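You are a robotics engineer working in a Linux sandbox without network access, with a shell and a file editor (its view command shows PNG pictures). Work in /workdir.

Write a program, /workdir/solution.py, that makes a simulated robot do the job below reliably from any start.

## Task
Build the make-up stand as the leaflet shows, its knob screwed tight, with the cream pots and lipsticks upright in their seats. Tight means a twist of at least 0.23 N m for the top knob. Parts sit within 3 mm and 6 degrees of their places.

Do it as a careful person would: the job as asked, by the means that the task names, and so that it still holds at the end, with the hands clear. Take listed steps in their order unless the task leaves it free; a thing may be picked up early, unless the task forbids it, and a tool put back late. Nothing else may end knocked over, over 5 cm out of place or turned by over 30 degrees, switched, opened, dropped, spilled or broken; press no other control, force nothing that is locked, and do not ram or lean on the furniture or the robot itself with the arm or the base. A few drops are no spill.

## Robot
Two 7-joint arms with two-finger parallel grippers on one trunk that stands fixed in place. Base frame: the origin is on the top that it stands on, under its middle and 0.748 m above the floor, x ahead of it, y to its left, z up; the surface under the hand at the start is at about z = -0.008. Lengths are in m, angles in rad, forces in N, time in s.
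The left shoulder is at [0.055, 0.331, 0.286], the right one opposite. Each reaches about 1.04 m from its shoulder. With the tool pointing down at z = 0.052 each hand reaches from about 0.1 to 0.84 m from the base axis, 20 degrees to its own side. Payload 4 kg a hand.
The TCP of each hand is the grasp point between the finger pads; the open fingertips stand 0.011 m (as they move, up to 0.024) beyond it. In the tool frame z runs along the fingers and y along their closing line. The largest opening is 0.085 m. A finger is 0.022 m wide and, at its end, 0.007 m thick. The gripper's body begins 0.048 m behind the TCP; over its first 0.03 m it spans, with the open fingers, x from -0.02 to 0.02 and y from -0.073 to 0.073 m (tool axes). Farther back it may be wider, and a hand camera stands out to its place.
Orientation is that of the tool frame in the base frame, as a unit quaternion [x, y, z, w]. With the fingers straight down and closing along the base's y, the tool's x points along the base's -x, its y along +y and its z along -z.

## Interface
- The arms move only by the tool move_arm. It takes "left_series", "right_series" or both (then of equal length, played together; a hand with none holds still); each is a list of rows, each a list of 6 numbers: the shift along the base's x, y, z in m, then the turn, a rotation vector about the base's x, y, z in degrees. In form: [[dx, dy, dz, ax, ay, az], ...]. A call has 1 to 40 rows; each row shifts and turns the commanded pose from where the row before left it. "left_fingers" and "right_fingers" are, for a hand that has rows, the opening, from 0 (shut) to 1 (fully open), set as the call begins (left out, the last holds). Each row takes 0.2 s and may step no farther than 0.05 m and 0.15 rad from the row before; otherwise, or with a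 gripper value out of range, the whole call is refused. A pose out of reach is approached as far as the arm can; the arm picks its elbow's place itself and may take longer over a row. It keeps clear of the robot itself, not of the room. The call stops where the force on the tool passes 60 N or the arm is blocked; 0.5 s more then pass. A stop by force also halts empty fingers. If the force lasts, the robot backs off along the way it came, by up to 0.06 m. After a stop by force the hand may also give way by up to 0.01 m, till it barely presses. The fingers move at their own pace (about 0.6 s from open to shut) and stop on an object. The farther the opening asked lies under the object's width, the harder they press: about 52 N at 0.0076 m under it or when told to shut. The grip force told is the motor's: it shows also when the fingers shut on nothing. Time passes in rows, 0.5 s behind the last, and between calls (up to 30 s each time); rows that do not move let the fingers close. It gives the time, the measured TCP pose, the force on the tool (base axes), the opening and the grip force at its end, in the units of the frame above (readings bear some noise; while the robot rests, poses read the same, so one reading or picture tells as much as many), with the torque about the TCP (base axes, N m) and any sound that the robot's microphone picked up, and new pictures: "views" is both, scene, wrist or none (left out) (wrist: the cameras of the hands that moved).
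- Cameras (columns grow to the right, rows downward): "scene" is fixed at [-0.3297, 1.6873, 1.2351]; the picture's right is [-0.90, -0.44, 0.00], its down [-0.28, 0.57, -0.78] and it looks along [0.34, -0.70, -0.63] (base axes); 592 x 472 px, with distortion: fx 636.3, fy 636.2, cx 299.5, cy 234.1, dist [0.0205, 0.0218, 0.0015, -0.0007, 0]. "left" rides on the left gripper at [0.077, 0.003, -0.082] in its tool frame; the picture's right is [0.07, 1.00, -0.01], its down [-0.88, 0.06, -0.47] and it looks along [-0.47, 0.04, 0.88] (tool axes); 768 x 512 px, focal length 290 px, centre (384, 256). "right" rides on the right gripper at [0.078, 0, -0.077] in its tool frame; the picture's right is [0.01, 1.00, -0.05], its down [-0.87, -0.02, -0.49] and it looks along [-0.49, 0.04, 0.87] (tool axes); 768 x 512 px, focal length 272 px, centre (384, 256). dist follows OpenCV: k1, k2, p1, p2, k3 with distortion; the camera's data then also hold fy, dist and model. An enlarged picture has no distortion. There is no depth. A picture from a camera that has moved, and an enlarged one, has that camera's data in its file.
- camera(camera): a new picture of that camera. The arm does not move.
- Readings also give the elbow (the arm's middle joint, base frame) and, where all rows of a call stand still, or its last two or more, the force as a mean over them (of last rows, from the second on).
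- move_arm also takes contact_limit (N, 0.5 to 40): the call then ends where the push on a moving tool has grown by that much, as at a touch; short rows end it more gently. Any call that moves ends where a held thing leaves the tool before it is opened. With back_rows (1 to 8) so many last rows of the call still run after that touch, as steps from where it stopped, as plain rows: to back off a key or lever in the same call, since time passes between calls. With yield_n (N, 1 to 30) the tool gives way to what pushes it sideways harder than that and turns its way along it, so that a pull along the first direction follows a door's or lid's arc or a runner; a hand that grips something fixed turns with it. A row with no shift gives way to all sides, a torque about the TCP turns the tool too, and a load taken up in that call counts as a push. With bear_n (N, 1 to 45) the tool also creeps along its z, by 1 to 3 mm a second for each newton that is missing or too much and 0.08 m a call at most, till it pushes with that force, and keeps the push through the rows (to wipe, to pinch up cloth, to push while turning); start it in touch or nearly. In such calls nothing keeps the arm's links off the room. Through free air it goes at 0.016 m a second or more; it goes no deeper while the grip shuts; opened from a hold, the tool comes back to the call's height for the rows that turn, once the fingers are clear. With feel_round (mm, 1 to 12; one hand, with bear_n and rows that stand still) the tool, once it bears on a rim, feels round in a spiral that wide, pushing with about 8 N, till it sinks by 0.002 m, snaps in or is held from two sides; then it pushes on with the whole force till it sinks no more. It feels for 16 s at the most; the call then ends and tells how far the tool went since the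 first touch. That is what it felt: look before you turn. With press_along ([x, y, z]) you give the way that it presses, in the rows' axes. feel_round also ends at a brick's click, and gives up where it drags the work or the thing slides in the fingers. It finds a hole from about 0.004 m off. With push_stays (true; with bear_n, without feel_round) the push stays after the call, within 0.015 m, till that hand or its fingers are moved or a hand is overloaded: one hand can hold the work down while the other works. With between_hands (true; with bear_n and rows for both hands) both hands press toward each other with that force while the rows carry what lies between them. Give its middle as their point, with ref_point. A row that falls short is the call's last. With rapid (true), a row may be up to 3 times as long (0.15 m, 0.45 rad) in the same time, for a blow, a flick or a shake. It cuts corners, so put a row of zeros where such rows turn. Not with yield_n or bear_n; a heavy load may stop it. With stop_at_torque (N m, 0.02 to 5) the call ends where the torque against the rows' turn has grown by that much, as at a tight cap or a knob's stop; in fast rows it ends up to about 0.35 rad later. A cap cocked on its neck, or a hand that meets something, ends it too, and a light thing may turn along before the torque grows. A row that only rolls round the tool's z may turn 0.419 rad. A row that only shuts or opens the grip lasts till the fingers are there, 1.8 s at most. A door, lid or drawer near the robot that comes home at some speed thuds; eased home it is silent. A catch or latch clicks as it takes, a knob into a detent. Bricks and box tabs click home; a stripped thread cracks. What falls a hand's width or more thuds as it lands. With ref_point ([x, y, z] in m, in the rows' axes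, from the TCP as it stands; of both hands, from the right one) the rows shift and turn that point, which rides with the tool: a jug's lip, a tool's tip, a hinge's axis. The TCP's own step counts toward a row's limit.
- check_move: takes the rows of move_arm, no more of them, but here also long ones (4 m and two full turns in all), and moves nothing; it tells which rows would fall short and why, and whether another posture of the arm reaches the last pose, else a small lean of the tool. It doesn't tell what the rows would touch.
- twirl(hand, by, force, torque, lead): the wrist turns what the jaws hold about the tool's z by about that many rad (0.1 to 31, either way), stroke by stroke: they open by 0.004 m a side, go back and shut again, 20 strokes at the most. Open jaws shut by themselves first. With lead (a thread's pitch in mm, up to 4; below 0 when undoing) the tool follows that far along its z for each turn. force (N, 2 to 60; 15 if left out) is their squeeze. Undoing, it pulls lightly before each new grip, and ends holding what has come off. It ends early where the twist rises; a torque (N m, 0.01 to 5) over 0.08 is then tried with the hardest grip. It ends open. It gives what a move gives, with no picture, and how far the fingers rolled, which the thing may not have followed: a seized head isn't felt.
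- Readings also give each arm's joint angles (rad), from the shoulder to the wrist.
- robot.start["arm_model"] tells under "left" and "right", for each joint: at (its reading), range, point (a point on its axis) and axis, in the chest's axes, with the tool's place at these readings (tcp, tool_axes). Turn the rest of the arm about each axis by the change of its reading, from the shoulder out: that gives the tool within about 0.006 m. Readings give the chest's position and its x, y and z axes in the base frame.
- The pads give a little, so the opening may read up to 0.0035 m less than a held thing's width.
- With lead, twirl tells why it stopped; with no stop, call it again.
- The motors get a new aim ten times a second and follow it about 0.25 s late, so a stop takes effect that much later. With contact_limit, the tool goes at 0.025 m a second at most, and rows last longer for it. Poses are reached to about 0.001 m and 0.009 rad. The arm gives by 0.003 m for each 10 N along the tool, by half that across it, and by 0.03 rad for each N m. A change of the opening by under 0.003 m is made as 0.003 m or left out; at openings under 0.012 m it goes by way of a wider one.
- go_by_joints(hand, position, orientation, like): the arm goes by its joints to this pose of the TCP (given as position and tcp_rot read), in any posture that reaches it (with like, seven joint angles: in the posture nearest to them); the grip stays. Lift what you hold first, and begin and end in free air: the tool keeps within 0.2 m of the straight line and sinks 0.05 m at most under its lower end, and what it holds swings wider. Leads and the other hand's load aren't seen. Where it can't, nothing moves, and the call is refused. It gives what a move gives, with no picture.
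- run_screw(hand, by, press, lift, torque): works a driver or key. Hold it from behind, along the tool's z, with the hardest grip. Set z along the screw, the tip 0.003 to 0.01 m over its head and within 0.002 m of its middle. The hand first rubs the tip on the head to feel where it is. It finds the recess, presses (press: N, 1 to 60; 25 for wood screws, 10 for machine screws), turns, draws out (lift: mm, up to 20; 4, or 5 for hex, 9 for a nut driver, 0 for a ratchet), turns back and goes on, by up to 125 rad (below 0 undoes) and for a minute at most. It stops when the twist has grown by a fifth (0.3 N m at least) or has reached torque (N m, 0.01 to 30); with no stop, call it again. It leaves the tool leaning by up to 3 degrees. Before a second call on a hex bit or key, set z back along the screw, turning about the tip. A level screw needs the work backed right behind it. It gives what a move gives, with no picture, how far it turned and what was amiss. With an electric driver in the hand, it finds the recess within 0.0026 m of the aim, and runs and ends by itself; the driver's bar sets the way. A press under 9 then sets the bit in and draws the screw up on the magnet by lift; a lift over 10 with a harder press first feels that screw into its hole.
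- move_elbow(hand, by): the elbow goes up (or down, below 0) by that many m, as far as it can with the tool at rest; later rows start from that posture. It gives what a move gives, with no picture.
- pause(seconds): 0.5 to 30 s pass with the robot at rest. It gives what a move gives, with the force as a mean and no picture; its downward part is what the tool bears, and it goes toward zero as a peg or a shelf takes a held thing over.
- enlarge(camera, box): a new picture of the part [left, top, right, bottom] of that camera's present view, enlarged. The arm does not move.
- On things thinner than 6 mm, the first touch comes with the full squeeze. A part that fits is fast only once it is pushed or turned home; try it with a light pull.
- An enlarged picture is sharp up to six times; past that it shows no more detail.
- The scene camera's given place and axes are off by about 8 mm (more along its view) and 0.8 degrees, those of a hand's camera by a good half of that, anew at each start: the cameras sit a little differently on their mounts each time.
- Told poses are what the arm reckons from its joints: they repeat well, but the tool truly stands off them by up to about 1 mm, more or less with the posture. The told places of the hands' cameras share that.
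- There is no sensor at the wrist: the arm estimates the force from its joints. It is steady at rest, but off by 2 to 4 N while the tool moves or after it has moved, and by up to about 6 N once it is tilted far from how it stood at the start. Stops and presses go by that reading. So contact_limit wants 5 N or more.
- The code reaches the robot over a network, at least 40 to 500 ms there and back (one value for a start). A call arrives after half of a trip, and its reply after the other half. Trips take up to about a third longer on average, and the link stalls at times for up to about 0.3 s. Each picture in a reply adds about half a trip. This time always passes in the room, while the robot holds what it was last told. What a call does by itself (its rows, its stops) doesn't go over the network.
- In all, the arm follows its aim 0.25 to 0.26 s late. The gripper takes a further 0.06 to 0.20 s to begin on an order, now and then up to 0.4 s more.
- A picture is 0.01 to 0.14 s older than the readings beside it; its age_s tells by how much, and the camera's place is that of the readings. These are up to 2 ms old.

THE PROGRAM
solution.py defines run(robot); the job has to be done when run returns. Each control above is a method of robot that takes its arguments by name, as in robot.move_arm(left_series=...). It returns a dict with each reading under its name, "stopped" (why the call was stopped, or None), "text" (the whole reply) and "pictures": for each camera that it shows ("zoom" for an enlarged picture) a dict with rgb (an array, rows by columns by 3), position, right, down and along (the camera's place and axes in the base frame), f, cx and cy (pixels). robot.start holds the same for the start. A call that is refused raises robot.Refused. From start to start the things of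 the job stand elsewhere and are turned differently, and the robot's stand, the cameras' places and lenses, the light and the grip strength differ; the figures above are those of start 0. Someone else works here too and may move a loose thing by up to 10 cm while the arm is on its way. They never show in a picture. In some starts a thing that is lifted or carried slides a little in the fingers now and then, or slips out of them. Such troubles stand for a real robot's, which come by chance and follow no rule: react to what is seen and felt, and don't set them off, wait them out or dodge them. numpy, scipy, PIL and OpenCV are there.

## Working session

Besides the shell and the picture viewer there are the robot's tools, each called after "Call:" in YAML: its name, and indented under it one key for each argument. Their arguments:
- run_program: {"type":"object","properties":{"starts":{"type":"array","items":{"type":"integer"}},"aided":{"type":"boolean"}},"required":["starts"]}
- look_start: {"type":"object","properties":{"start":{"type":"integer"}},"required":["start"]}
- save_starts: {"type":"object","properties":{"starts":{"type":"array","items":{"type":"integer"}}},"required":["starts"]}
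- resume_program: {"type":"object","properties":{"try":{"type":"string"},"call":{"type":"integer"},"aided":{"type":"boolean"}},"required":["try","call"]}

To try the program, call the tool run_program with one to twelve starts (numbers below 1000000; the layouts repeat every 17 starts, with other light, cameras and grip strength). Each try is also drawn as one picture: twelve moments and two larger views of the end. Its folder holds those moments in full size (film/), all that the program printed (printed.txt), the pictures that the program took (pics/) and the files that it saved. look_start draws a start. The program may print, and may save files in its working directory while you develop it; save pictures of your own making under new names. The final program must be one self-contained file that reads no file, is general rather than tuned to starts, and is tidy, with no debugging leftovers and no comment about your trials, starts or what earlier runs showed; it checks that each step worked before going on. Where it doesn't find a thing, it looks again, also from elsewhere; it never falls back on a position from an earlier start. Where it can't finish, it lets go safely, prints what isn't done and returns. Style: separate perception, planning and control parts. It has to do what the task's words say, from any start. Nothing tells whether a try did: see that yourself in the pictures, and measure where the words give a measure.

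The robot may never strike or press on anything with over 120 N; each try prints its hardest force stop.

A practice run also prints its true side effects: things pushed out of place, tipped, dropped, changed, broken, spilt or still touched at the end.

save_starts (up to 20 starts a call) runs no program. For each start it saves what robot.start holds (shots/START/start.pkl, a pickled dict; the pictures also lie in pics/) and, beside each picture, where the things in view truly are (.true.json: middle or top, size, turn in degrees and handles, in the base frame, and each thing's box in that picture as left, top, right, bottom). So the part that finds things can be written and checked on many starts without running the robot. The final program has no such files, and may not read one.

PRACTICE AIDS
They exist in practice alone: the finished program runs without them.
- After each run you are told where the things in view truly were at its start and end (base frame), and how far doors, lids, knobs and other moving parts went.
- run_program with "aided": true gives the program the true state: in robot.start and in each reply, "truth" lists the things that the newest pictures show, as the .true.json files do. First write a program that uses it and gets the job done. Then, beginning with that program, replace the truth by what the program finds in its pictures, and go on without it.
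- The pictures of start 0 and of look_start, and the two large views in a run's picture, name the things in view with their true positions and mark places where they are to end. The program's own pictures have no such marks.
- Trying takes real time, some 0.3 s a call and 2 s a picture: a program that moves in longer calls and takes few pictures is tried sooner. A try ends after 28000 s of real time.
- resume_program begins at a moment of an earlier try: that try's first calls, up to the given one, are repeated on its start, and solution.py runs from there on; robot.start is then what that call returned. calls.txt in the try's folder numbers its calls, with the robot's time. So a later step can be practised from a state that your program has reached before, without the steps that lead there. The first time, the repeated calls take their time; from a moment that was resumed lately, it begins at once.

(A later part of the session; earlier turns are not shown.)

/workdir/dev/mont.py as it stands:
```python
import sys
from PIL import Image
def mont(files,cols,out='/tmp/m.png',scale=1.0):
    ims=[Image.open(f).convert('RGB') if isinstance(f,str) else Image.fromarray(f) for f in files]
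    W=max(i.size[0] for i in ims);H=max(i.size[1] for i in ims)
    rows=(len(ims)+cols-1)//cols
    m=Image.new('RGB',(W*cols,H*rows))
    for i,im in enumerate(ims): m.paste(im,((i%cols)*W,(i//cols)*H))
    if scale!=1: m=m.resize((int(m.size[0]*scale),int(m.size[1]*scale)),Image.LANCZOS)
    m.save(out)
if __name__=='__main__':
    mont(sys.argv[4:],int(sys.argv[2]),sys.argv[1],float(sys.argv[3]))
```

```bash
cd /workdir && cat src/c_fit.py; cat dev/x_job.py dev/x_drop.py dev/x_resume.py; cat dev/build.py
```

```text
# =====================================================================================
# Perception: pictures, and fitting shapes to their edges
# =====================================================================================

def told_camera(picture):
    return pose(picture["position"], rot(rotvec(np.c_[picture["right"], picture["down"], picture["along"]])))


class View:
    """A picture with the pose of its camera. screens are the robot's own parts, which may hide things."""

    def __init__(self, picture, correction=np.eye(4), screens=()):
        self.told = told_camera(picture)
        self.camera, self.screens, self.masks = self.told @ correction, list(screens), {}
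        self.focal, self.centre = picture["f"], np.array([picture["cx"], picture["cy"]]) - 0.5
        self.size = np.array(picture["rgb"].shape[1::-1])
        self.rgb = picture["rgb"]
        self.enlarged = self.focal > 0.5 * self.size[0]

    @property
    @functools.lru_cache(6)
    def colours(self):
        return cv2.GaussianBlur(np.float32(self.rgb), (0, 0), 0.8)

    @property
    @functools.lru_cache(6)
    def levels(self):
        """The brightness round each pixel, in a picture of a quarter of the size."""
        return cv2.GaussianBlur(cv2.pyrDown(cv2.pyrDown(self.colours)), (0, 0), 1.4) + 10

    @property
    def eye(self):
        return self.camera[:3, 3]

    def project(self, points):
        local = apply(inverse(self.camera), points)
        return self.centre + self.focal * local[..., :2] / np.maximum(local[..., 2:], 1e-3)

    def on_level(self, pixels, height):
        """Where the rays through the pixels reach a height."""
        flat = (np.asarray(pixels) - self.centre) / self.focal
        rays = np.concatenate([flat, np.ones_like(flat[..., :1])], axis=-1) @ self.camera[:3, :3].T
        return self.eye + rays * (height - self.eye[2]) / np.minimum(rays[..., 2:], -1e-3)

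    def shows(self, pixels, border=3):
        return ((pixels >= border) & (pixels < self.size - 1 - border)).all(-1)

    def pixel_size(self, point):
        return max(apply(inverse(self.camera), point)[2], 0.02) / self.focal

    def laid_flat(self, image, corner, step, cells):
        """The image as a level grid shows it. Its first index counts steps along x from the corner."""
        lens = np.array([[self.focal, 0, self.centre[0]], [0, self.focal, self.centre[1]], [0, 0, 1]])
        matrix = lens @ self.camera[:3, :3].T @ np.c_[[0, step, 0], [step, 0, 0], corner - self.eye]
        flat = cv2.warpPerspective(image, matrix, tuple(cells[::-1]), flags=cv2.INTER_NEAREST | cv2.WARP_INVERSE_MAP)
        rows, columns = np.ogrid[:cells[0], :cells[1]]
        return flat * (matrix[2, 0] * columns > -matrix[2, 1] * rows - matrix[2, 2])

    def stencil(self, points):
        """The pixels that the convex hull of the points covers."""
        image = np.zeros(self.size[::-1], np.uint8)
        hull = cv2.convexHull(np.int32(np.clip(self.project(points), -1e4, 1e4).round()))
        return cv2.fillConvexPoly(image, hull, 1) > 0


def sample(image, pixels):
    """Values of an image between its pixels."""
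    flat = np.float32(pixels).reshape(-1, 2)
    padded = np.zeros((-(-max(len(flat), 1) // 1024) * 1024, 2), np.float32)
    padded[:len(flat)] = np.clip(flat, -1e4, 1e4)
    values = cv2.remap(image, padded.reshape(-1, 1024, 2), None, cv2.INTER_LINEAR, borderMode=cv2.BORDER_REPLICATE)
    return values.reshape(len(padded), -1)[:len(flat)].reshape(np.shape(pixels)[:-1] + image.shape[2:])


class Edges:
    """Points on the edges of a thing that a view should show, with their outward normals in it."""

    def __init__(self, thing, view, others=(), spacing=1.5 * MM):
        lines = []
        for index, solid in enumerate(thing.shape.outlined):
            flat = np.float32(view.project(apply(thing.pose, solid.corners)))
            hull = cv2.convexHull(flat, clockwise=True, returnPoints=False).ravel()
            lines.append((solid.corners[np.r_[hull, hull[0]]], OUTLINE, index))
        lines += [(line, style, -1) for line, style in thing.shape.lines]
        parts = []
        for line, style, owner in lines:
            run = np.r_[0, np.cumsum(norm(np.diff(line, axis=0)))]
            count = max(int(run[-1] / spacing), 1)
            places = (np.arange(count) + 0.5) * run[-1] / count
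            piece = np.searchsorted(run, places) - 1
            along = unit(line[piece + 1] - line[piece])
            parts.append(np.c_[line[piece] + along * (places - run[piece])[:, None], along,
                               np.full(count, style), np.full(count, owner)])
        table = np.vstack(parts)
        points = apply(thing.pose, table[:, :3])
        pixels = view.project(points)
        unshortened = norm(np.cross(unit(points - view.eye), table[:, 3:6] @ thing.pose[:3, :3].T))
        seen = np.diff(np.cumsum(np.minimum(unshortened + 0.1, 1)).astype(int), prepend=0) > 0
        seen &= view.shows(pixels) & ~thing.hides(points, view.eye, table[:, 7])
        for other in (*others, *view.screens):
            seen[seen] = ~other.hides(points[seen], view.eye)
        table, pixels = table[seen], pixels[seen]
        along = unit(view.project(apply(thing.pose, table[:, :3] + 0.1 * MM * table[:, 3:6])) - pixels)
        self.view, self.local, self.styles, self.owners = view, table[:, :3], table[:, 6], table[:, 7]
        self.normals = np.c_[-along[:, 1], along[:, 0]]
        self.pixel = view.pixel_size(points[seen].mean(0) if seen.any() else thing.middle)

    def strengths(self, pixels):
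        """How strongly the picture changes across the edges, at pixels given as (edge, any, 2)."""
        normals = self.normals[:, None]
        view = self.view
        change = sample(view.colours, pixels - normals) - sample(view.colours, pixels + normals)
        red, green, blue = np.moveaxis(change / sample(view.levels, pixels / 4), -1, 0)
        colour, light = np.hypot(red - green, blue - green), (red + green + blue) / 3
        styles = self.styles[:, None]
        return np.where(styles == BRIGHT_INSIDE, np.maximum(light, 0),
                        np.hypot(colour, light * np.where(styles == CREASE, 1.0, 0.5)))

    def nearest(self, frame, reach):
        """The edges in the picture near those of the thing at a pose: their pixels and their weights."""
        pixels = self.view.project(apply(frame, self.local))
        reach = max(reach / self.pixel, 2.0)
        steps = np.arange(-math.ceil(reach) - 1, math.ceil(reach) + 2)
        across = pixels[:, None] + steps[:, None] * self.normals[:, None]
        along = self.normals[:, None, ::-1] * [1, -1]
        profile = np.mean([self.strengths(across + shift * along) for shift in (-1.5, 0, 1.5)], axis=0)
        before, here, after = profile[:, :-2], profile[:, 1:-1], profile[:, 2:]
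        merit = ((here >= before) & (here > after)) * np.sqrt(here) * np.exp(-(steps[1:-1] / reach) ** 2)
        rows, best = np.arange(len(pixels)), merit.argmax(1)
        before, here, after = before[rows, best], here[rows, best], after[rows, best]
        offsets = steps[1:-1][best] + np.clip(0.5 * (after - before) / (2 * here - before - after + 1e-9), -1, 1)
        rise = here - np.percentile(profile, 20, axis=1)
        return pixels + offsets[:, None] * self.normals, np.clip((rise - 0.012) / 0.03, 0, 1) * (merit[rows, best] > 0)


class Fit:
    """The pose at which a thing's edges meet those in some views.

    doubt holds the standard deviations of the thing's given pose, three shifts and three turns along
    axes. quality is the share of its edges that the pictures show where the fitted pose has them, and
    weakest is that share among the edges of the worst direction. support also grows with their count.
    """

    def __init__(self, thing, views, doubt, others=(), reach=3 * MM, axes=np.eye(3), start=None, spacing=1.5 * MM):
        frame = thing.pose if start is None else start
        pivot = UP * thing.shape.height / 2
        both = np.kron(np.eye(2), axes)
        prior = both @ np.diag(1 / np.square(doubt)) @ both.T
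        for window in np.geomspace(reach, 0.6 * MM, 5 if reach > 1.5 * MM else 2):
            edges = [Edges(thing.at(frame), view, others, spacing) for view in views]
            edges = [each for each in edges if len(each.local)]
            found = [each.nearest(frame, window) for each in edges]
            for _ in range(4):
                middle = apply(frame, pivot)
                away = np.r_[middle - thing.middle, rotvec(frame[:3, :3] @ thing.pose[:3, :3].T)]
                normal, right = prior.copy(), -prior @ away
                for each, (pixels, weights) in zip(edges, found):
                    misses, slopes = self._misses(each, frame, pixels, middle)
                    noise = max(0.5, 0.25 * MM / each.pixel)
                    weights = weights / (1 + (misses / max(0.3 * window / each.pixel, 0.7)) ** 2) ** 2 / noise ** 2
                    normal += slopes.T @ (slopes * weights[:, None])
                    right += slopes.T @ (misses * weights)
                step = np.linalg.solve(normal, right)
                frame = shifted(stepped(step) @ shifted(frame, -middle), middle)
        self.pose = frame
        self.doubt = np.sqrt(np.diag(np.linalg.inv(normal)))
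        hits = [weights * (np.abs(self._misses(each, frame, pixels, middle)[0]) < max(1.2, 0.35 * MM / each.pixel))
                for each, (pixels, weights) in zip(edges, found)]
        self.count = sum(map(len, hits))
        self.quality = self.weakest = sum(map(np.sum, hits)) / max(self.count, 15)
        self.support = self.quality * math.sqrt(self.count)
        for each, hit in zip(edges, hits):
            facing = (each.normals @ np.array([heading(turn * 15 * DEG)[:2] for turn in range(12)]).T) ** 8
            self.weakest = min(self.weakest, ((hit @ facing + 1) / (facing.sum(0) + 1)).min())

    @staticmethod
    def _misses(edges, frame, pixels, middle):
        """How far the found edges lie from the thing's, in pixels, and how a change of pose moves these."""
        view = edges.view
        points = apply(frame, edges.local)
        local = apply(inverse(view.camera), points)
        flat = local[:, :2] / local[:, 2:]
        slope = np.c_[edges.normals, -(edges.normals * flat).sum(1)] * view.focal / local[:, 2:] @ view.camera[:3, :3].T
        misses = ((pixels - view.centre - view.focal * flat) * edges.normals).sum(1)
        return misses, np.c_[slope, np.cross(points - middle, slope)]


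def best_of(fits):
    """The best of some fits, which are made only till one of them is very good."""
    made = []
    for fit in fits:
        made.append(fit)
        if fit.quality > 0.93 and fit.weakest > 0.75:
            break
    return max(made, key=lambda fit: fit.support * (1 + 0.1 * fit.weakest))


def slide(things, view, others, reach, plane=np.eye(3, 2)):
    """That of the things which meets most edges when it is shifted in a plane by up to reach, so shifted."""
    best, best_score = things[0], 0.0
    for thing in things:
        edges = Edges(thing, view, others, np.clip(thing.shape.radius / 16, MM, 6 * MM))
        if len(edges.local) < 8:
            continue
        steps = np.linspace(-reach, reach, 2 * int(np.clip(reach / (edges.pixel * 1.5), 1, 16)) + 1)
        shifts = np.array(list(itertools.product(steps, steps))) @ plane.T
        pixels = view.project(apply(thing.pose, edges.local)[:, None] + shifts)
        scores = (np.minimum(edges.strengths(pixels), 0.12) * view.shows(pixels)).sum(0) / math.sqrt(len(pixels))
        if scores.max() > best_score:
            best, best_score = thing.at(shifted(thing.pose, shifts[scores.argmax()])), scores.max()
    return best


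import json as _json
def _spy(robot):
    cam = robot.camera; out = open('truth.jsonl', 'w')
    class R:
        def __getattr__(s, k): return getattr(robot, k)
        def camera(s, camera):
            r = cam(camera=camera)
            if r.get('truth'): print(_json.dumps([_S['t'], r['truth']]), file=out, flush=True)
            return r
    return R()
def _final(robot, j):
    h = j.handler
    with contextlib.suppress(Trouble):
        top = apply(h.scene.stand, UP * 0.1)
        for arm in h.arms:
            h.go(h.planner.looks(h.planner.space(h.scene), top, [50, 40], [0.3], [arm]), LOOKING_WIDTH)
            arm.wide_view(); v = arm.look(np.vstack([t.corners for t in h.scene.built()]))
            cv2.imwrite('final_%s.jpg' % arm.name, v.rgb[..., ::-1])
def run(robot):
    Job.PATIENCE = globals().get('MOST', 20)
    robot = _spy(robot); j = Job(robot)
    try: j.run()
    except Exception as e: note('CRASH', __import__('traceback').format_exc()); print('CRASH', repr(e)[:100])
    finally: keep('end', j.handler); print('t %.0f cpu %.0f rss %d' % (_S['t'], _time.process_time(), __import__('resource').getrusage(0).ru_maxrss>>10)); note('END', j.finished)
    if j.finished: _final(robot, j)
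_rng = np.random.default_rng(); _todo = Counter(DROPS); _just = [False]
_travel0, _insert0 = Arm.travel, Handler.insert
def _insert(self, arm, place):
    _S['drop'] = _todo[place.kind] > 0 and not _just[0]
    _just[0] = False
    _insert0(self, arm, place)
def _travel(self, route):
    if self.load and _S.get('drop'):
        _S['drop'] = False; _just[0] = True; _todo[self.load.kind] -= 1; f = _rng.uniform(-.15, 1.1)
        if f > 0:
            self.move(self.kinematics.forward(np.array(route[:1]))[0][0]); self.swing(route[0] + min(f, 1) ** 2 * (route[1] - route[0]))
        note('DROPPING', self.load.kind, self.held.middle)
        self._rows([np.r_[_rng.normal(0, .01, 2), 0, _rng.normal(0, .04, 2), 0]] * 3, self.width + .02)
    _travel0(self, route)
Arm.travel, Handler.insert = _travel, _insert
_adv0 = Job._advance
def _adv(self):
    if self.scene and len(self.scene.filled) >= STOP: self.finished = True
    else: _adv0(self)
Job._advance = _adv
_init0 = Job.__init__
def _init(self, robot):
    run, name = RESUME; d = _pickle.load(open(f'/workdir/runs/{run}/{name}.pkl', 'rb'))
    st = _pickle.load(open('/workdir/shots/%d/start.pkl' % (int(run.split('start')[1].split('_')[0]) % 17), 'rb'))
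    robot.start['arm_model'] = st['arm_model']; robot.start['pictures'] = {h: robot.camera(camera=h)['pictures'][h] for h in ('left', 'right')}
    _init0(self, robot); s = self.handler
    room = Room(d['level'], s.free); room.tops, room.border = d['tops'], d['border']; sc = s.scene = Scene(room, d['scale'])
    sc.loose = [Thing(k, sc.shapes[k], p) for k, p in d['loose']]; sc.racks = [Thing('rack', sc.shapes['rack'], p) for p in d['racks']]
    sc.filled = [sc.places[i] for i in d['filled']]; sc.stand = d['stand']; sc.post_yaw = yaw_of(sc.stand)
    for a in s.arms:
        e = d['arms'][a.name]; a.rest, a.correction = e['rest'], e['correction']; a.palette = Palette.__new__(Palette); vars(a.palette).update(e['palette'])
    a = max(s.arms, key=lambda a: effort(a.joints, a.rest))
    sc.last_seen = [Thing(k, sc.shapes[k], p) for k, p in d.get('last', [('rack', a.pose)])]
    self.explored = True; self.sited = bool(sc.filled); self.tight = len(sc.filled) > 17
Job.__init__ = _init
import glob,sys,re
src=''.join(open(f).read() for f in sorted(glob.glob('/workdir/src/*.py'))).rstrip('\n')+'\n'
if 'final' in sys.argv:
    src=''.join(l for l in src.splitlines(True) if not l.rstrip().endswith('#dev'))
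else:
    src+=open('/workdir/dev/hooks.py').read()+''.join(open(f).read() for f in sys.argv[1:])
import symtable,builtins
top=symtable.symtable(src,'s','exec'); known={s.get_name() for s in top.get_symbols() if s.is_assigned() or s.is_imported() or s.is_namespace()}|set(dir(builtins))
def walk(t):
    for s in t.get_symbols():
        if s.is_global() and s.get_name() not in known: print('UNDEFINED',s.get_name(),'in',t.get_name())
    for c in t.get_children(): walk(c)
walk(top)
compile(src,'solution.py','exec'); open('/workdir/solution.py','w').write(src); print(src.count('\n'),'lines')
```

```bash
cd /workdir && ls runs | tail -8; cat dev/lg.py; cat dev/sh.py; cat dev/hooks.py; grep -n "def may_sit_askew" -A8 src/*.py; grep -n "def loose_doubt" -A8 src/*.py
```

```text
035_start232
035_start233
035_start234
036_start229
036_start230
037_start230
038_start230
039_start229
import sys,re
run,a,b=sys.argv[1],float(sys.argv[2]),float(sys.argv[3]); full=len(sys.argv)>4
run=run if '_' in run else '%s_start%s'%tuple(run.split(':'))
for l in open('/workdir/runs/%s/log.txt'%run):
    try: t=float(l[:6])
    except: continue
    if a<=t<=b and '_no' not in l and (full or '    . ' not in l):
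        x=re.sub(' +',' ',l[12:].strip()).replace('[ ','[').replace(' ]',']').replace(', ',' ')
        if not (full and 'e' in sys.argv[4]): x=re.sub(r' e \[.*?\]','',x); x=re.sub(r' Mz \S+','',x)
        print(l[:6].strip(),re.sub(r'stopped.*?hand\): ','!',x)[:125])
# python dev/sh.py 030:20 93 94 ... -> /tmp/m.png
import sys,glob
from mont import mont
a,b=sys.argv[1].split(':'); F=[f for n in sys.argv[2:] for f in glob.glob(f'/workdir/runs/{a}_start{b}/o/{int(n):03d}_*.jpg')]
mont(F,min(len(F),4),'/tmp/m.png',.5)

import time as _time, pickle as _pickle, os as _os
np.set_printoptions(precision=3, suppress=True, linewidth=220)
_LOG = open('log.txt', 'w'); _S = dict(t=0, n=0, calls=0)
def note(*a): print('%6.1f %5.1f' % (_S['t'], _time.process_time()), *a, file=_LOG, flush=True)
def trace(arm, r):
    _S['t'] = r['time_s']; h = arm.name
    extra = [l for l in r['text'].split('\n') if 'heard' in l or 'reach' in l]
    aim = _S.get('aim' + h); e = (arm.pose[:3, 3] - aim) * 1e3 if aim is not None else np.zeros(3)
    if r['stopped']: _S['aim' + h] = arm.pose[:3, 3].copy()
    note('   .', h[0], (arm.pose[:3, 3] * 1e3).round(1), 'e', e.round(1), 'F', r[h + '_wrist_force'], 'w %.1f g %.1f Mz %.2f' % (arm.width * 1e3, arm.squeeze, arm.twist), (r['stopped'] or '')[:75], *extra)
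_order0 = Arm._order
def _order(self, control, **k):
    h = self.name; aim = _S.get('aim' + h, self.pose[:3, 3])
    _S['aim' + h] = np.array(k['position']) if 'position' in k else aim + np.sum(k.get(h + '_series', [[0] * 3]), 0)[:3]
    return _order0(self, control, **k)
Arm._order = _order
def shot(tag, view, thing, fit=None, others=(), taken=True):
    tag += '' if taken else '_no'; _S['n'] += 1; _os.makedirs('o', exist_ok=True); im = view.rgb.copy()
    for t, col in ((thing, (255, 0, 0)), (thing.at(fit.pose) if fit else None, (0, 255, 0))):
        if t is None: continue
        for p in view.project(apply(t.pose, Edges(t, view, others).local)):
            cv2.circle(im, tuple(int(round(x * 16)) for x in p), 20, col, -1, cv2.LINE_AA, 4)
    if taken: cv2.imwrite('o/%03d_%s.jpg' % (_S['n'], tag), im[..., ::-1])
    _pickle.dump(dict(told=view.told, camera=view.camera, f=view.focal, thing=(thing.kind, thing.pose), fit=fit and fit.pose, others=[(t.kind, t.pose) for t in others],
                      screens=[(t.kind, t.pose, t.shape.solids[3].frame[1, 3] if t.kind == 'hand' else 0) for t in view.screens]), open('o/%03d.pkl' % _S['n'], 'wb'))
    if fit:
        d = np.r_[(thing.at(fit.pose).middle - thing.middle) * 1e3, difference(fit.pose, thing.pose)[3:] / DEG]
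        note('FIT %03d' % _S['n'], tag, thing.kind, 'q %.2f w %.2f n %d' % (fit.quality, fit.weakest, fit.count), d.round(1))
def keep(name, scout):
    sc = scout.scene
    if name is None: _S['tr'] = _S.get('tr', 0) + 1; name = 'trouble%d' % _S['tr']
    if not sc: return
    _pickle.dump(dict(tops=sc.room.tops, border=sc.room.border, level=sc.room.level, scale=sc.unit / MM, stand=sc.stand,
                      loose=[(t.kind, t.pose) for t in sc.loose], racks=[t.pose for t in sc.racks], last=[(t.kind, t.pose) for t in sc.last_seen], filled=[sc.places.index(p) for p in sc.filled],
                      arms={a.name: dict(joints=a.joints, rest=a.rest, correction=a.correction, mount=a.mount, palette=vars(a.palette)) for a in scout.arms}), open(name + '.pkl', 'wb'))
src/d_find.py:161:def may_sit_askew(thing):
src/d_find.py-162-    """Dividers do so in their racks, and so may whatever does not stand upright."""
src/d_find.py-163-    return "divider" in thing.kind or tilt_of(thing.pose) > 0.1
src/d_find.py-164-
src/d_find.py-165-
src/d_find.py-166-def loose_doubt(thing, shift):
src/d_find.py-167-    """How far a part on the table may be from its pose."""
src/d_find.py-168-    if may_sit_askew(thing):
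src/d_find.py-169-        return [shift, shift, 0.004, 0.1, 0.1, 0.1]
src/d_find.py:166:def loose_doubt(thing, shift):
src/d_find.py-167-    """How far a part on the table may be from its pose."""
src/d_find.py-168-    if may_sit_askew(thing):
src/d_find.py-169-        return [shift, shift, 0.004, 0.1, 0.1, 0.1]
src/d_find.py-170-    return [shift, shift, 0.0007, 0.004, 0.004, 0.1]
src/d_find.py-171-
src/d_find.py-172-
src/d_find.py-173-def overlap(first, second):
src/d_find.py-174-    """Whether two parts claim the same room, or nearly so if they have the same colour."""
```

```bash
cd /workdir && python dev/lg.py 039:229 0 9999 | grep -v "search \|FIT.*held\|FIT.*stand" | cut -c1-110 | head -90
```

```text
787.7 found long divider [0.154 0.254 0.001] yaw -153 tilt 100.9 [np.float64(0.72)]
807.2 SHOVE right long divider [0.016 0.058 0.] [-0.016 0.005 0.037]
836.3 found long divider [0.152 0.255 -0.004] yaw -153 tilt 96.6 [np.float64(0.88)]
858.5 SHOVE right long divider [0. 0.06 0.] [-0.01 0.005 0.039]
897.3 found long divider [0.153 0.311 -0.005] yaw -153 tilt 93.0 [np.float64(0.76)]
897.3 PICK left long divider [0.153 0.311 -0.005] cost 5.7 lean 90
922.2 FIT 003 find long divider q 0.90 w 0.51 n 535 [-0.6 -0.8 0.9 -4.4 -2.7 -0.1]
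924.2 FIT 004 find long divider q 0.95 w 0.65 n 358 [0.2 -0.1 0.5 -0. 0. 0.1]
928.0 SET DOWN left long divider [0.356 0.616 0.032]
931.3 TROUBLE the long divider slipped out of the fingers
952.2 found long divider [0.303 0.551 -0.006] yaw -57 tilt 94.4 [np.float64(0.81)]
960.4 SHOVE left long divider [0.016 0.058 0.] [-0.016 0. 0.038]
978.4 found long divider [0.317 0.605 -0.005] yaw 123 tilt 87.1 [np.float64(0.88)]
978.4 PICK left long divider [0.317 0.605 -0.005] cost 3.0 lean 90
992.7 FIT 007 find long divider q 0.93 w 0.62 n 673 [-0.1 -0.3 -0.2 0.3 -0.1 0.]
994.9 FIT 008 find long divider q 0.99 w 0.94 n 220 [0.6 -0.9 0.3 -0. 0. -0.]
998.8 SET DOWN left long divider [0.4 0.65 0.032]
1004.2 TROUBLE the long divider slipped out of the fingers
1028.3 found long divider [0.106 0.858 -0.003] yaw -59 tilt 91.9 [np.float64(0.88)]
1028.3 PICK left long divider [0.106 0.858 -0.005] cost 2.6 lean 90
1044.7 FIT 011 find long divider q 0.87 w 0.29 n 652 [0.2 -1. 1.6 0.9 -0.7 -0.2]
1047.2 FIT 012 find long divider q 1.00 w 0.99 n 252 [-0.4 -0. -0.1 0. -0. 0.2]
1051.3 SET DOWN left long divider [0.37 0.68 0.032]
1053.4 REFUSED [-1.411 0.401 -0.218 1.815 0.761 0.742 1.72] [-1.46 0.38 -0.102 1.99 1.305 -0.193 0.514] the le
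1055.9 REFUSED [-1.417 0.391 -0.136 1.906 1.039 0.264 1.111] [-1.46 0.38 -0.102 1.99 1.305 -0.193 0.514] the l
1059.3 REFUSED [-1.46 0.38 -0.102 1.99 1.305 -0.193 0.514] [-1.508 0.359 0.013 2.165 1.85 -1.127 -0.692] the l
1064.5 TROUBLE the long divider slipped out of the fingers
1094.0 found long divider [0.489 0.656 -0.003] yaw -35 tilt 95.9 [np.float64(0.88)]
1094.0 PICK left long divider [0.489 0.656 -0.005] cost 4.8 lean 90
1114.7 FIT 015 find long divider q 0.95 w 0.87 n 511 [0.4 -0.3 1.2 -4.5 3.4 -0.1]
1115.9 FIT 016 find long divider q 1.00 w 1.00 n 358 [-0.3 0.4 0.7 0. -0. 0.1]
1120.0 SET DOWN left long divider [0.42 0.66 0.032]
1126.8 REFUSED [-0.867 0.548 -0.011 1.67 -1.36 0.545 0.847] [-0.639 0.399 -0.065 1.811 -1.792 -0.196 -0.499] t
1145.1 PICK left long divider [0.4 0.661 0.033] cost 2.7 lean 30
1167.6 FIT 019 find long divider q 0.65 w 0.07 n 290 [-10.5 8.1 -3.7 0.8 162.5 -3.1]
1167.6 TROUBLE the long divider needs another grip than it seemed to
1167.6 PICK left long divider [0.389 0.669 0.029] cost 5.8 lean 40
1182.8 TROUBLE a long divider is no longer where it was
1188.5 found long divider [0.4 0.705 -0.004] yaw -90 tilt 92.4 [np.float64(0.88)]
1188.5 PICK left long divider [0.4 0.705 -0.005] cost 3.6 lean 90
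1200.0 FIT 021 find long divider q 0.99 w 0.67 n 710 [0.1 -1. 0.5 -0.1 0.7 -0.1]
1202.3 FIT 022 find long divider q 1.00 w 0.99 n 253 [-0.2 0.3 -0.2 -0. 0. 0.1]
1207.2 SET DOWN left long divider [0.37 0.65 0.032]
1209.2 REFUSED [-0.739 0.382 -0.235 1.847 0.778 0.804 1.576] [-1.128 0.344 -0.121 2.051 1.305 -0.15 0.456] the
1211.7 REFUSED [-0.913 0.362 -0.149 1.953 1.035 0.309 1.022] [-1.128 0.344 -0.121 2.051 1.305 -0.15 0.456] the
1214.9 REFUSED [-1.128 0.344 -0.121 2.051 1.305 -0.15 0.456] [-1.516 0.306 -0.007 2.254 1.832 -1.104 -0.664] t
1227.3 PICK left long divider [0.37 0.63 0.033] cost 5.2 lean 50
1250.2 FIT 025 find long divider q 0.17 w 0.02 n 706 [2.7 -1.7 0.6 0.3 -0.4 -0.1]
1250.2 TROUBLE the long divider is no longer where it was
1262.7 END False
```

```bash
cd /workdir && python dev/lg.py 039:229 1120 1146 f | cut -c1-130; python dev/lg.py 039:229 1207 1228 f | cut -c1-130;  grep REFUSED runs/039_start229/log.txt | head -2 | cut -c120-500; cd dev && python sh.py 039:229 17 18 19 23 24 25
```

```text
1120.0 . l [480.5 662.5 56.4] F [-1.6 -1.7 -3.1] w 39.7 g 32.2
1120.0 SET DOWN left long divider [0.42 0.66 0.032]
1122.1 . l [480.3 662.8 216.6] F [-1.5 -0.2 -1.5] w 39.7 g 32.5
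1126.8 . l [612. 725.6 271.] F [-2.4 -0.1 -3.5] w 39.7 g 32.6
1126.8 REFUSED [-0.867 0.548 -0.011 1.67 -1.36 0.545 0.847] [-0.639 0.399 -0.065 1.811 -1.792 -0.196 -0.499] the left arm refused 
1129.6 . l [613. 741.5 291.] F [-1.1 -2.4 -1.9] w 39.7 g 32.1
1132.3 . l [573.5 734. 294.6] F [0.0 -1.5 -3.7] w 39.7 g 32.2
1137.3 . l [400.1 639.3 273.] F [0.2 -0.9 -1.7] w 39.7 g 32.3
1139.3 . l [400. 638.9 112.] F [-1.6 -0.6 -1.8] w 39.7 g 32.4
1139.3 FIT 017 held long divider q 1.00 w 1.00 n 280 [0. 1. -0.6 -0.8 0. -0.2]
1140.4 . l [400.3 637.7 65.9] F [0.3 -2.1 -0.6] w 39.7 g 32.2
1141.2 . l [400.1 638.2 57.4] F [-0.2 -2.0 -3.6] w 39.7 g 32.0
1142.9 . l [400. 638.7 44.] F [0.4 -2.9 -0.5] w 39.7 g 32.7 !the force on the tool changed by as much as w
1142.9 FIT 018 held long divider q 0.99 w 0.99 n 280 [0. 0.1 0.2 0. 0. -0.2]
1144.0 . l [399.9 638.7 44.] F [0.4 -2.7 -0.9] w 47.7 g 0.1
1145.1 . l [399.5 638.5 116.9] F [0.4 -1.7 -3.6] w 47.7 g 0.1
1145.1 PICK left long divider [0.4 0.661 0.033] cost 2.7 lean 30
1207.2 . l [399.3 696.4 58.9] F [0.7 -1.8 -1.1] w 39.7 g 32.2
1207.2 SET DOWN left long divider [0.37 0.65 0.032]
1209.2 . l [398.8 696.5 218.9] F [0.4 -0.8 -3.1] w 39.7 g 32.4
1209.2 REFUSED [-0.739 0.382 -0.235 1.847 0.778 0.804 1.576] [-1.128 0.344 -0.121 2.051 1.305 -0.15 0.456] the left arm refused to
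1211.7 . l [408.9 778.3 229.7] F [0.3 -1.8 -2.6] w 39.7 g 33.0
1211.7 REFUSED [-0.913 0.362 -0.149 1.953 1.035 0.309 1.022] [-1.128 0.344 -0.121 2.051 1.305 -0.15 0.456] the left arm refused to
1213.4 . l [406.9 792.5 235.3] F [-0.4 -2.4 -1.1] w 39.7 g 33.2
1214.9 . l [402.5 789.4 238.9] F [0.1 -1.7 -1.9] w 39.7 g 32.2
1214.9 REFUSED [-1.128 0.344 -0.121 2.051 1.305 -0.15 0.456] [-1.516 0.306 -0.007 2.254 1.832 -1.104 -0.664] the left arm refused 
1217.4 . l [381.3 733.6 244.2] F [0.8 -1.8 -1.5] w 39.7 g 32.5
1219.7 . l [346.6 629.1 269.2] F [-0.8 -0.8 -1.9] w 39.7 g 31.7
1221.7 . l [346.8 629.3 108.6] F [-1.3 -1.2 -0.7] w 39.7 g 33.0
1221.7 FIT 023 held long divider q 0.99 w 0.97 n 200 [-0. -0.7 -0.6 0. 0.3 0.4]
1222.8 . l [346.5 629.6 61.3] F [-0.6 -2.0 -0.9] w 39.7 g 32.4
1223.5 . l [346.6 630. 54.1] F [-1.5 -1.4 -0.7] w 39.7 g 32.1
1224.7 . l [346.7 629.9 40.6] F [-3.3 -1.8 2.6] w 39.7 g 32.4
1224.7 FIT 024 held long divider q 1.00 w 0.98 n 201 [0.4 0. -0.6 0. 0.1 0.]
1226.3 . l [346.8 629.8 38.3] F [-0.1 -2.5 -1.2] w 47.7 g 0.0
1227.3 . l [346.7 629.3 113.4] F [-0.6 -0.9 -2.8] w 47.7 g 0.0
1227.3 PICK left long divider [0.37 0.63 0.033] cost 5.2 lean 50
14] the left arm refused to move: it found no way there; nothing moved
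14] the left arm refused to move: it found no way there; nothing moved
```

View /tmp/m.png

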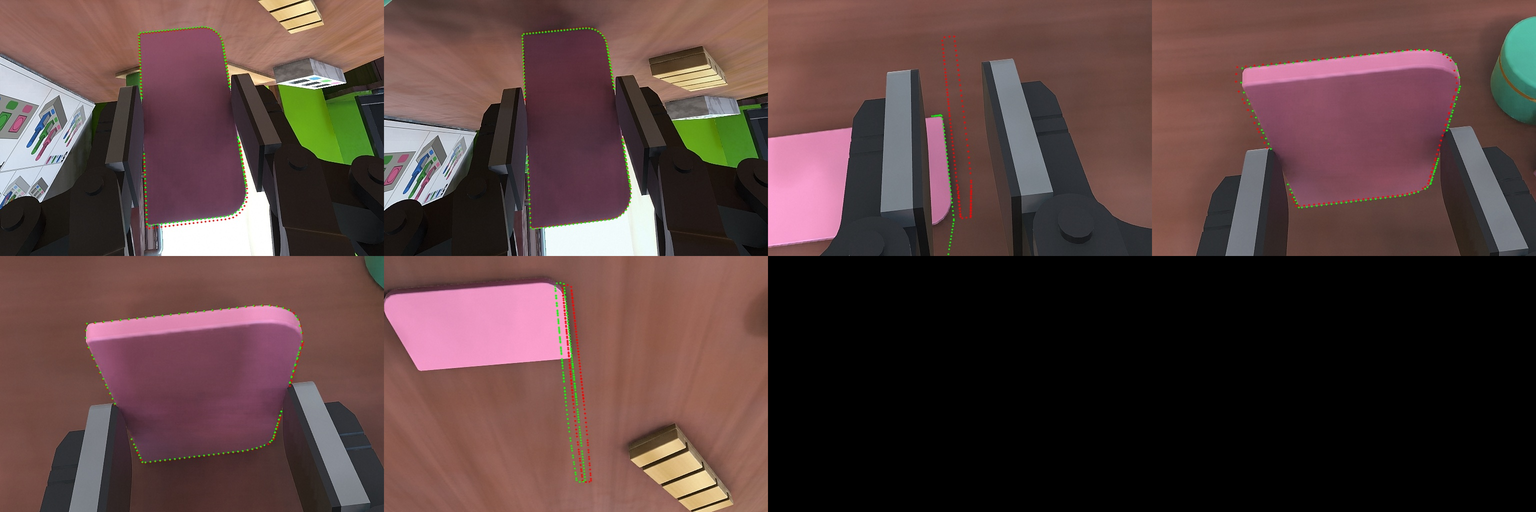

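```bash
cd /workdir && cat > dev/tmp.py <<'E'
import glob,re
for f in sorted(glob.glob('/workdir/runs/0[23]*/log.txt')):
    L=[l for l in open(f) if '    . ' not in l]
    for i,l in enumerate(L):
        if 'SET DOWN' in l and 'divider' in l:
            z=float(l.split('[')[1].split(']')[0].split()[2]); out=''
            for m in L[i+1:]:
                if 'TROUBLE' in m: out=m[20:70].strip(); break
                if 'find' in m and 'divider' in m: out=re.sub(' +',' ',m[13:]).strip()[:90]; break
            print(f.split('/')[3],l[:6],l.split()[5],'z %.0f'%(z*1e3),'|',out)
E
python dev/tmp.py
```

```text
024_start200  376.9 long z -8 | the left arm refused to move: it found no way the
024_start200  376.9 long z -8 | the left arm refused to move: it found no way the
024_start200  382.3 long z -8 | the left arm refused to move: it found no way the
024_start200  382.3 long z -8 | the left arm refused to move: it found no way the
024_start200  382.3 long z -8 | the left arm refused to move: it found no way the
024_start200  382.3 long z -8 | the left arm refused to move: it found no way the
024_start200  382.3 long z -8 | the left arm refused to move: it found no way the
024_start200  382.3 long z -8 | the left arm refused to move: it found no way the
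024_start200  382.3 long z -8 | the left arm refused to move: it found no way the
024_start200  382.3 long z -8 | the left arm refused to move: it found no way the
024_start203 1152.9 short z -7 | FIT 170 find short divider q 0.98 w 0.82 n 540 [ 1.3 0.6 -3.1 -0.1 0.9 0.1]
024_start211  522.5 long z -5 | the left arm did not get where it was sent: out o
024_start211  525.2 long z -5 | something is in the way where the long divider wa
024_start211  534.8 long z -5 | something is in the way where the long divider wa
024_start211  544.4 long z -5 | FIT 077 find long divider q 0.98 w 0.94 n 797 [ 1. 0.1 -3.7 0.4 0.3 -0.3]
026_start213  902.3 short z -10 | FIT 178 find short divider q 0.98 w 0.50 n 530 [-0.3 0.4 0.1 0. 0.2 2.2]
026_start221  945.8 short z -8 | something is in the way where the short divider w
026_start221  957.8 short z -8 | FIT 174 find short divider q 0.97 w 0.51 n 561 [ 2.5 0. -2.8 0.3 -0.6 0.3]
027_start4  382.1 long z 38 | FIT 049 find long divider q 0.98 w 0.73 n 807 [-0.3 -1.8 0.7 2.5 0.1 -0.2]
028_start3  485.1 long z 36 | the long divider slipped out of the fingers
028_start3  588.1 long z 36 | FIT 029 find long divider q 0.97 w 0.58 n 634 [-0.1 1.5 1.2 -2.3 0. 0.6]
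028_start3  647.7 long z 36 | FIT 033 find long divider q 0.98 w 0.54 n 386 [ 0.8 1.2 -2.1 -0.1 0.5 0.1]
030_start20 1203.4 short z 23 | a short divider is no longer where it was
030_start20 1303.1 short z -8 | FIT 148 find short divider q 0.96 w 0.59 n 574 [-0.2 -0.4 0.2 -0.8 -0.5 -0.2]
030_start20 1885.0 short z 23 | no arm can get to where it is needed
030_start20 1944.8 short z -8 | no arm can get to where it is needed
030_start20 1944.8 short z -8 | FIT 176 find short divider q 0.98 w 0.65 n 574 [-0.5 0.2 -1.2 -0.3 0. -0.4]
030_start27 1294.0 short z -6 | FIT 158 find short divider q 0.91 w 0.09 n 536 [ 1.6 0.3 0.2 2. -0.7 -0.4]
030_start27 1505.8 short z 22 | FIT 188 find short divider q 0.88 w 0.36 n 530 [ 1.1 0.2 0.3 0.3 -0.8 -1. ]
030_start28  946.6 short z -6 | FIT 136 find short divider q 0.98 w 0.77 n 504 [-0.5 -0.1 0.5 1. 0.3 -0.1]
030_start28  971.7 short z 20 | FIT 140 find short divider q 0.97 w 0.27 n 482 [-0.3 0.3 0.8 -0. 0.2 -0.3]
030_start28 1013.4 short z -8 | FIT 144 find short divider q 0.98 w 0.96 n 532 [ 0.1 -0.8 -1.5 1.1 0.1 0.1]
031_start26  995.4 short z -8 | the short divider slipped out of the fingers
031_start26 1055.3 short z 17 | the short divider slipped out of the fingers
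031_start26 1122.8 short z 17 | FIT 143 find short divider q 0.96 w 0.50 n 246 [ 0.8 -0.5 -1.4 -0.4 0.1 0. ]
033_start36  420.6 long z -1 | FIT 054 find long divider q 0.99 w 0.36 n 856 [ 0.3 0.2 -0.9 0.1 -0. 0.1]
034_start44 1191.8 short z 21 | 
034_start48 1292.1 short z 25 | FIT 130 find short divider q 0.98 w 0.90 n 229 [-1.1 0.2 0.4 1.4 -0.3 -0.5]
039_start229  928.0 long z 32 | the long divider slipped out of the fingers
039_start229  998.8 long z 32 | the long divider slipped out of the fingers
039_start229 1051.3 long z 32 | the long divider slipped out of the fingers
039_start229 1120.0 long z 32 | FIT 019 find long divider q 0.65 w 0.07 n 290 [-10.5 8.1 -3.7 0.8 162.5 -3.1]
039_start229 1207.2 long z 32 | FIT 025 find long divider q 0.17 w 0.02 n 706 [ 2.7 -1.7 0.6 0.3 -0.4 -0.1]
```

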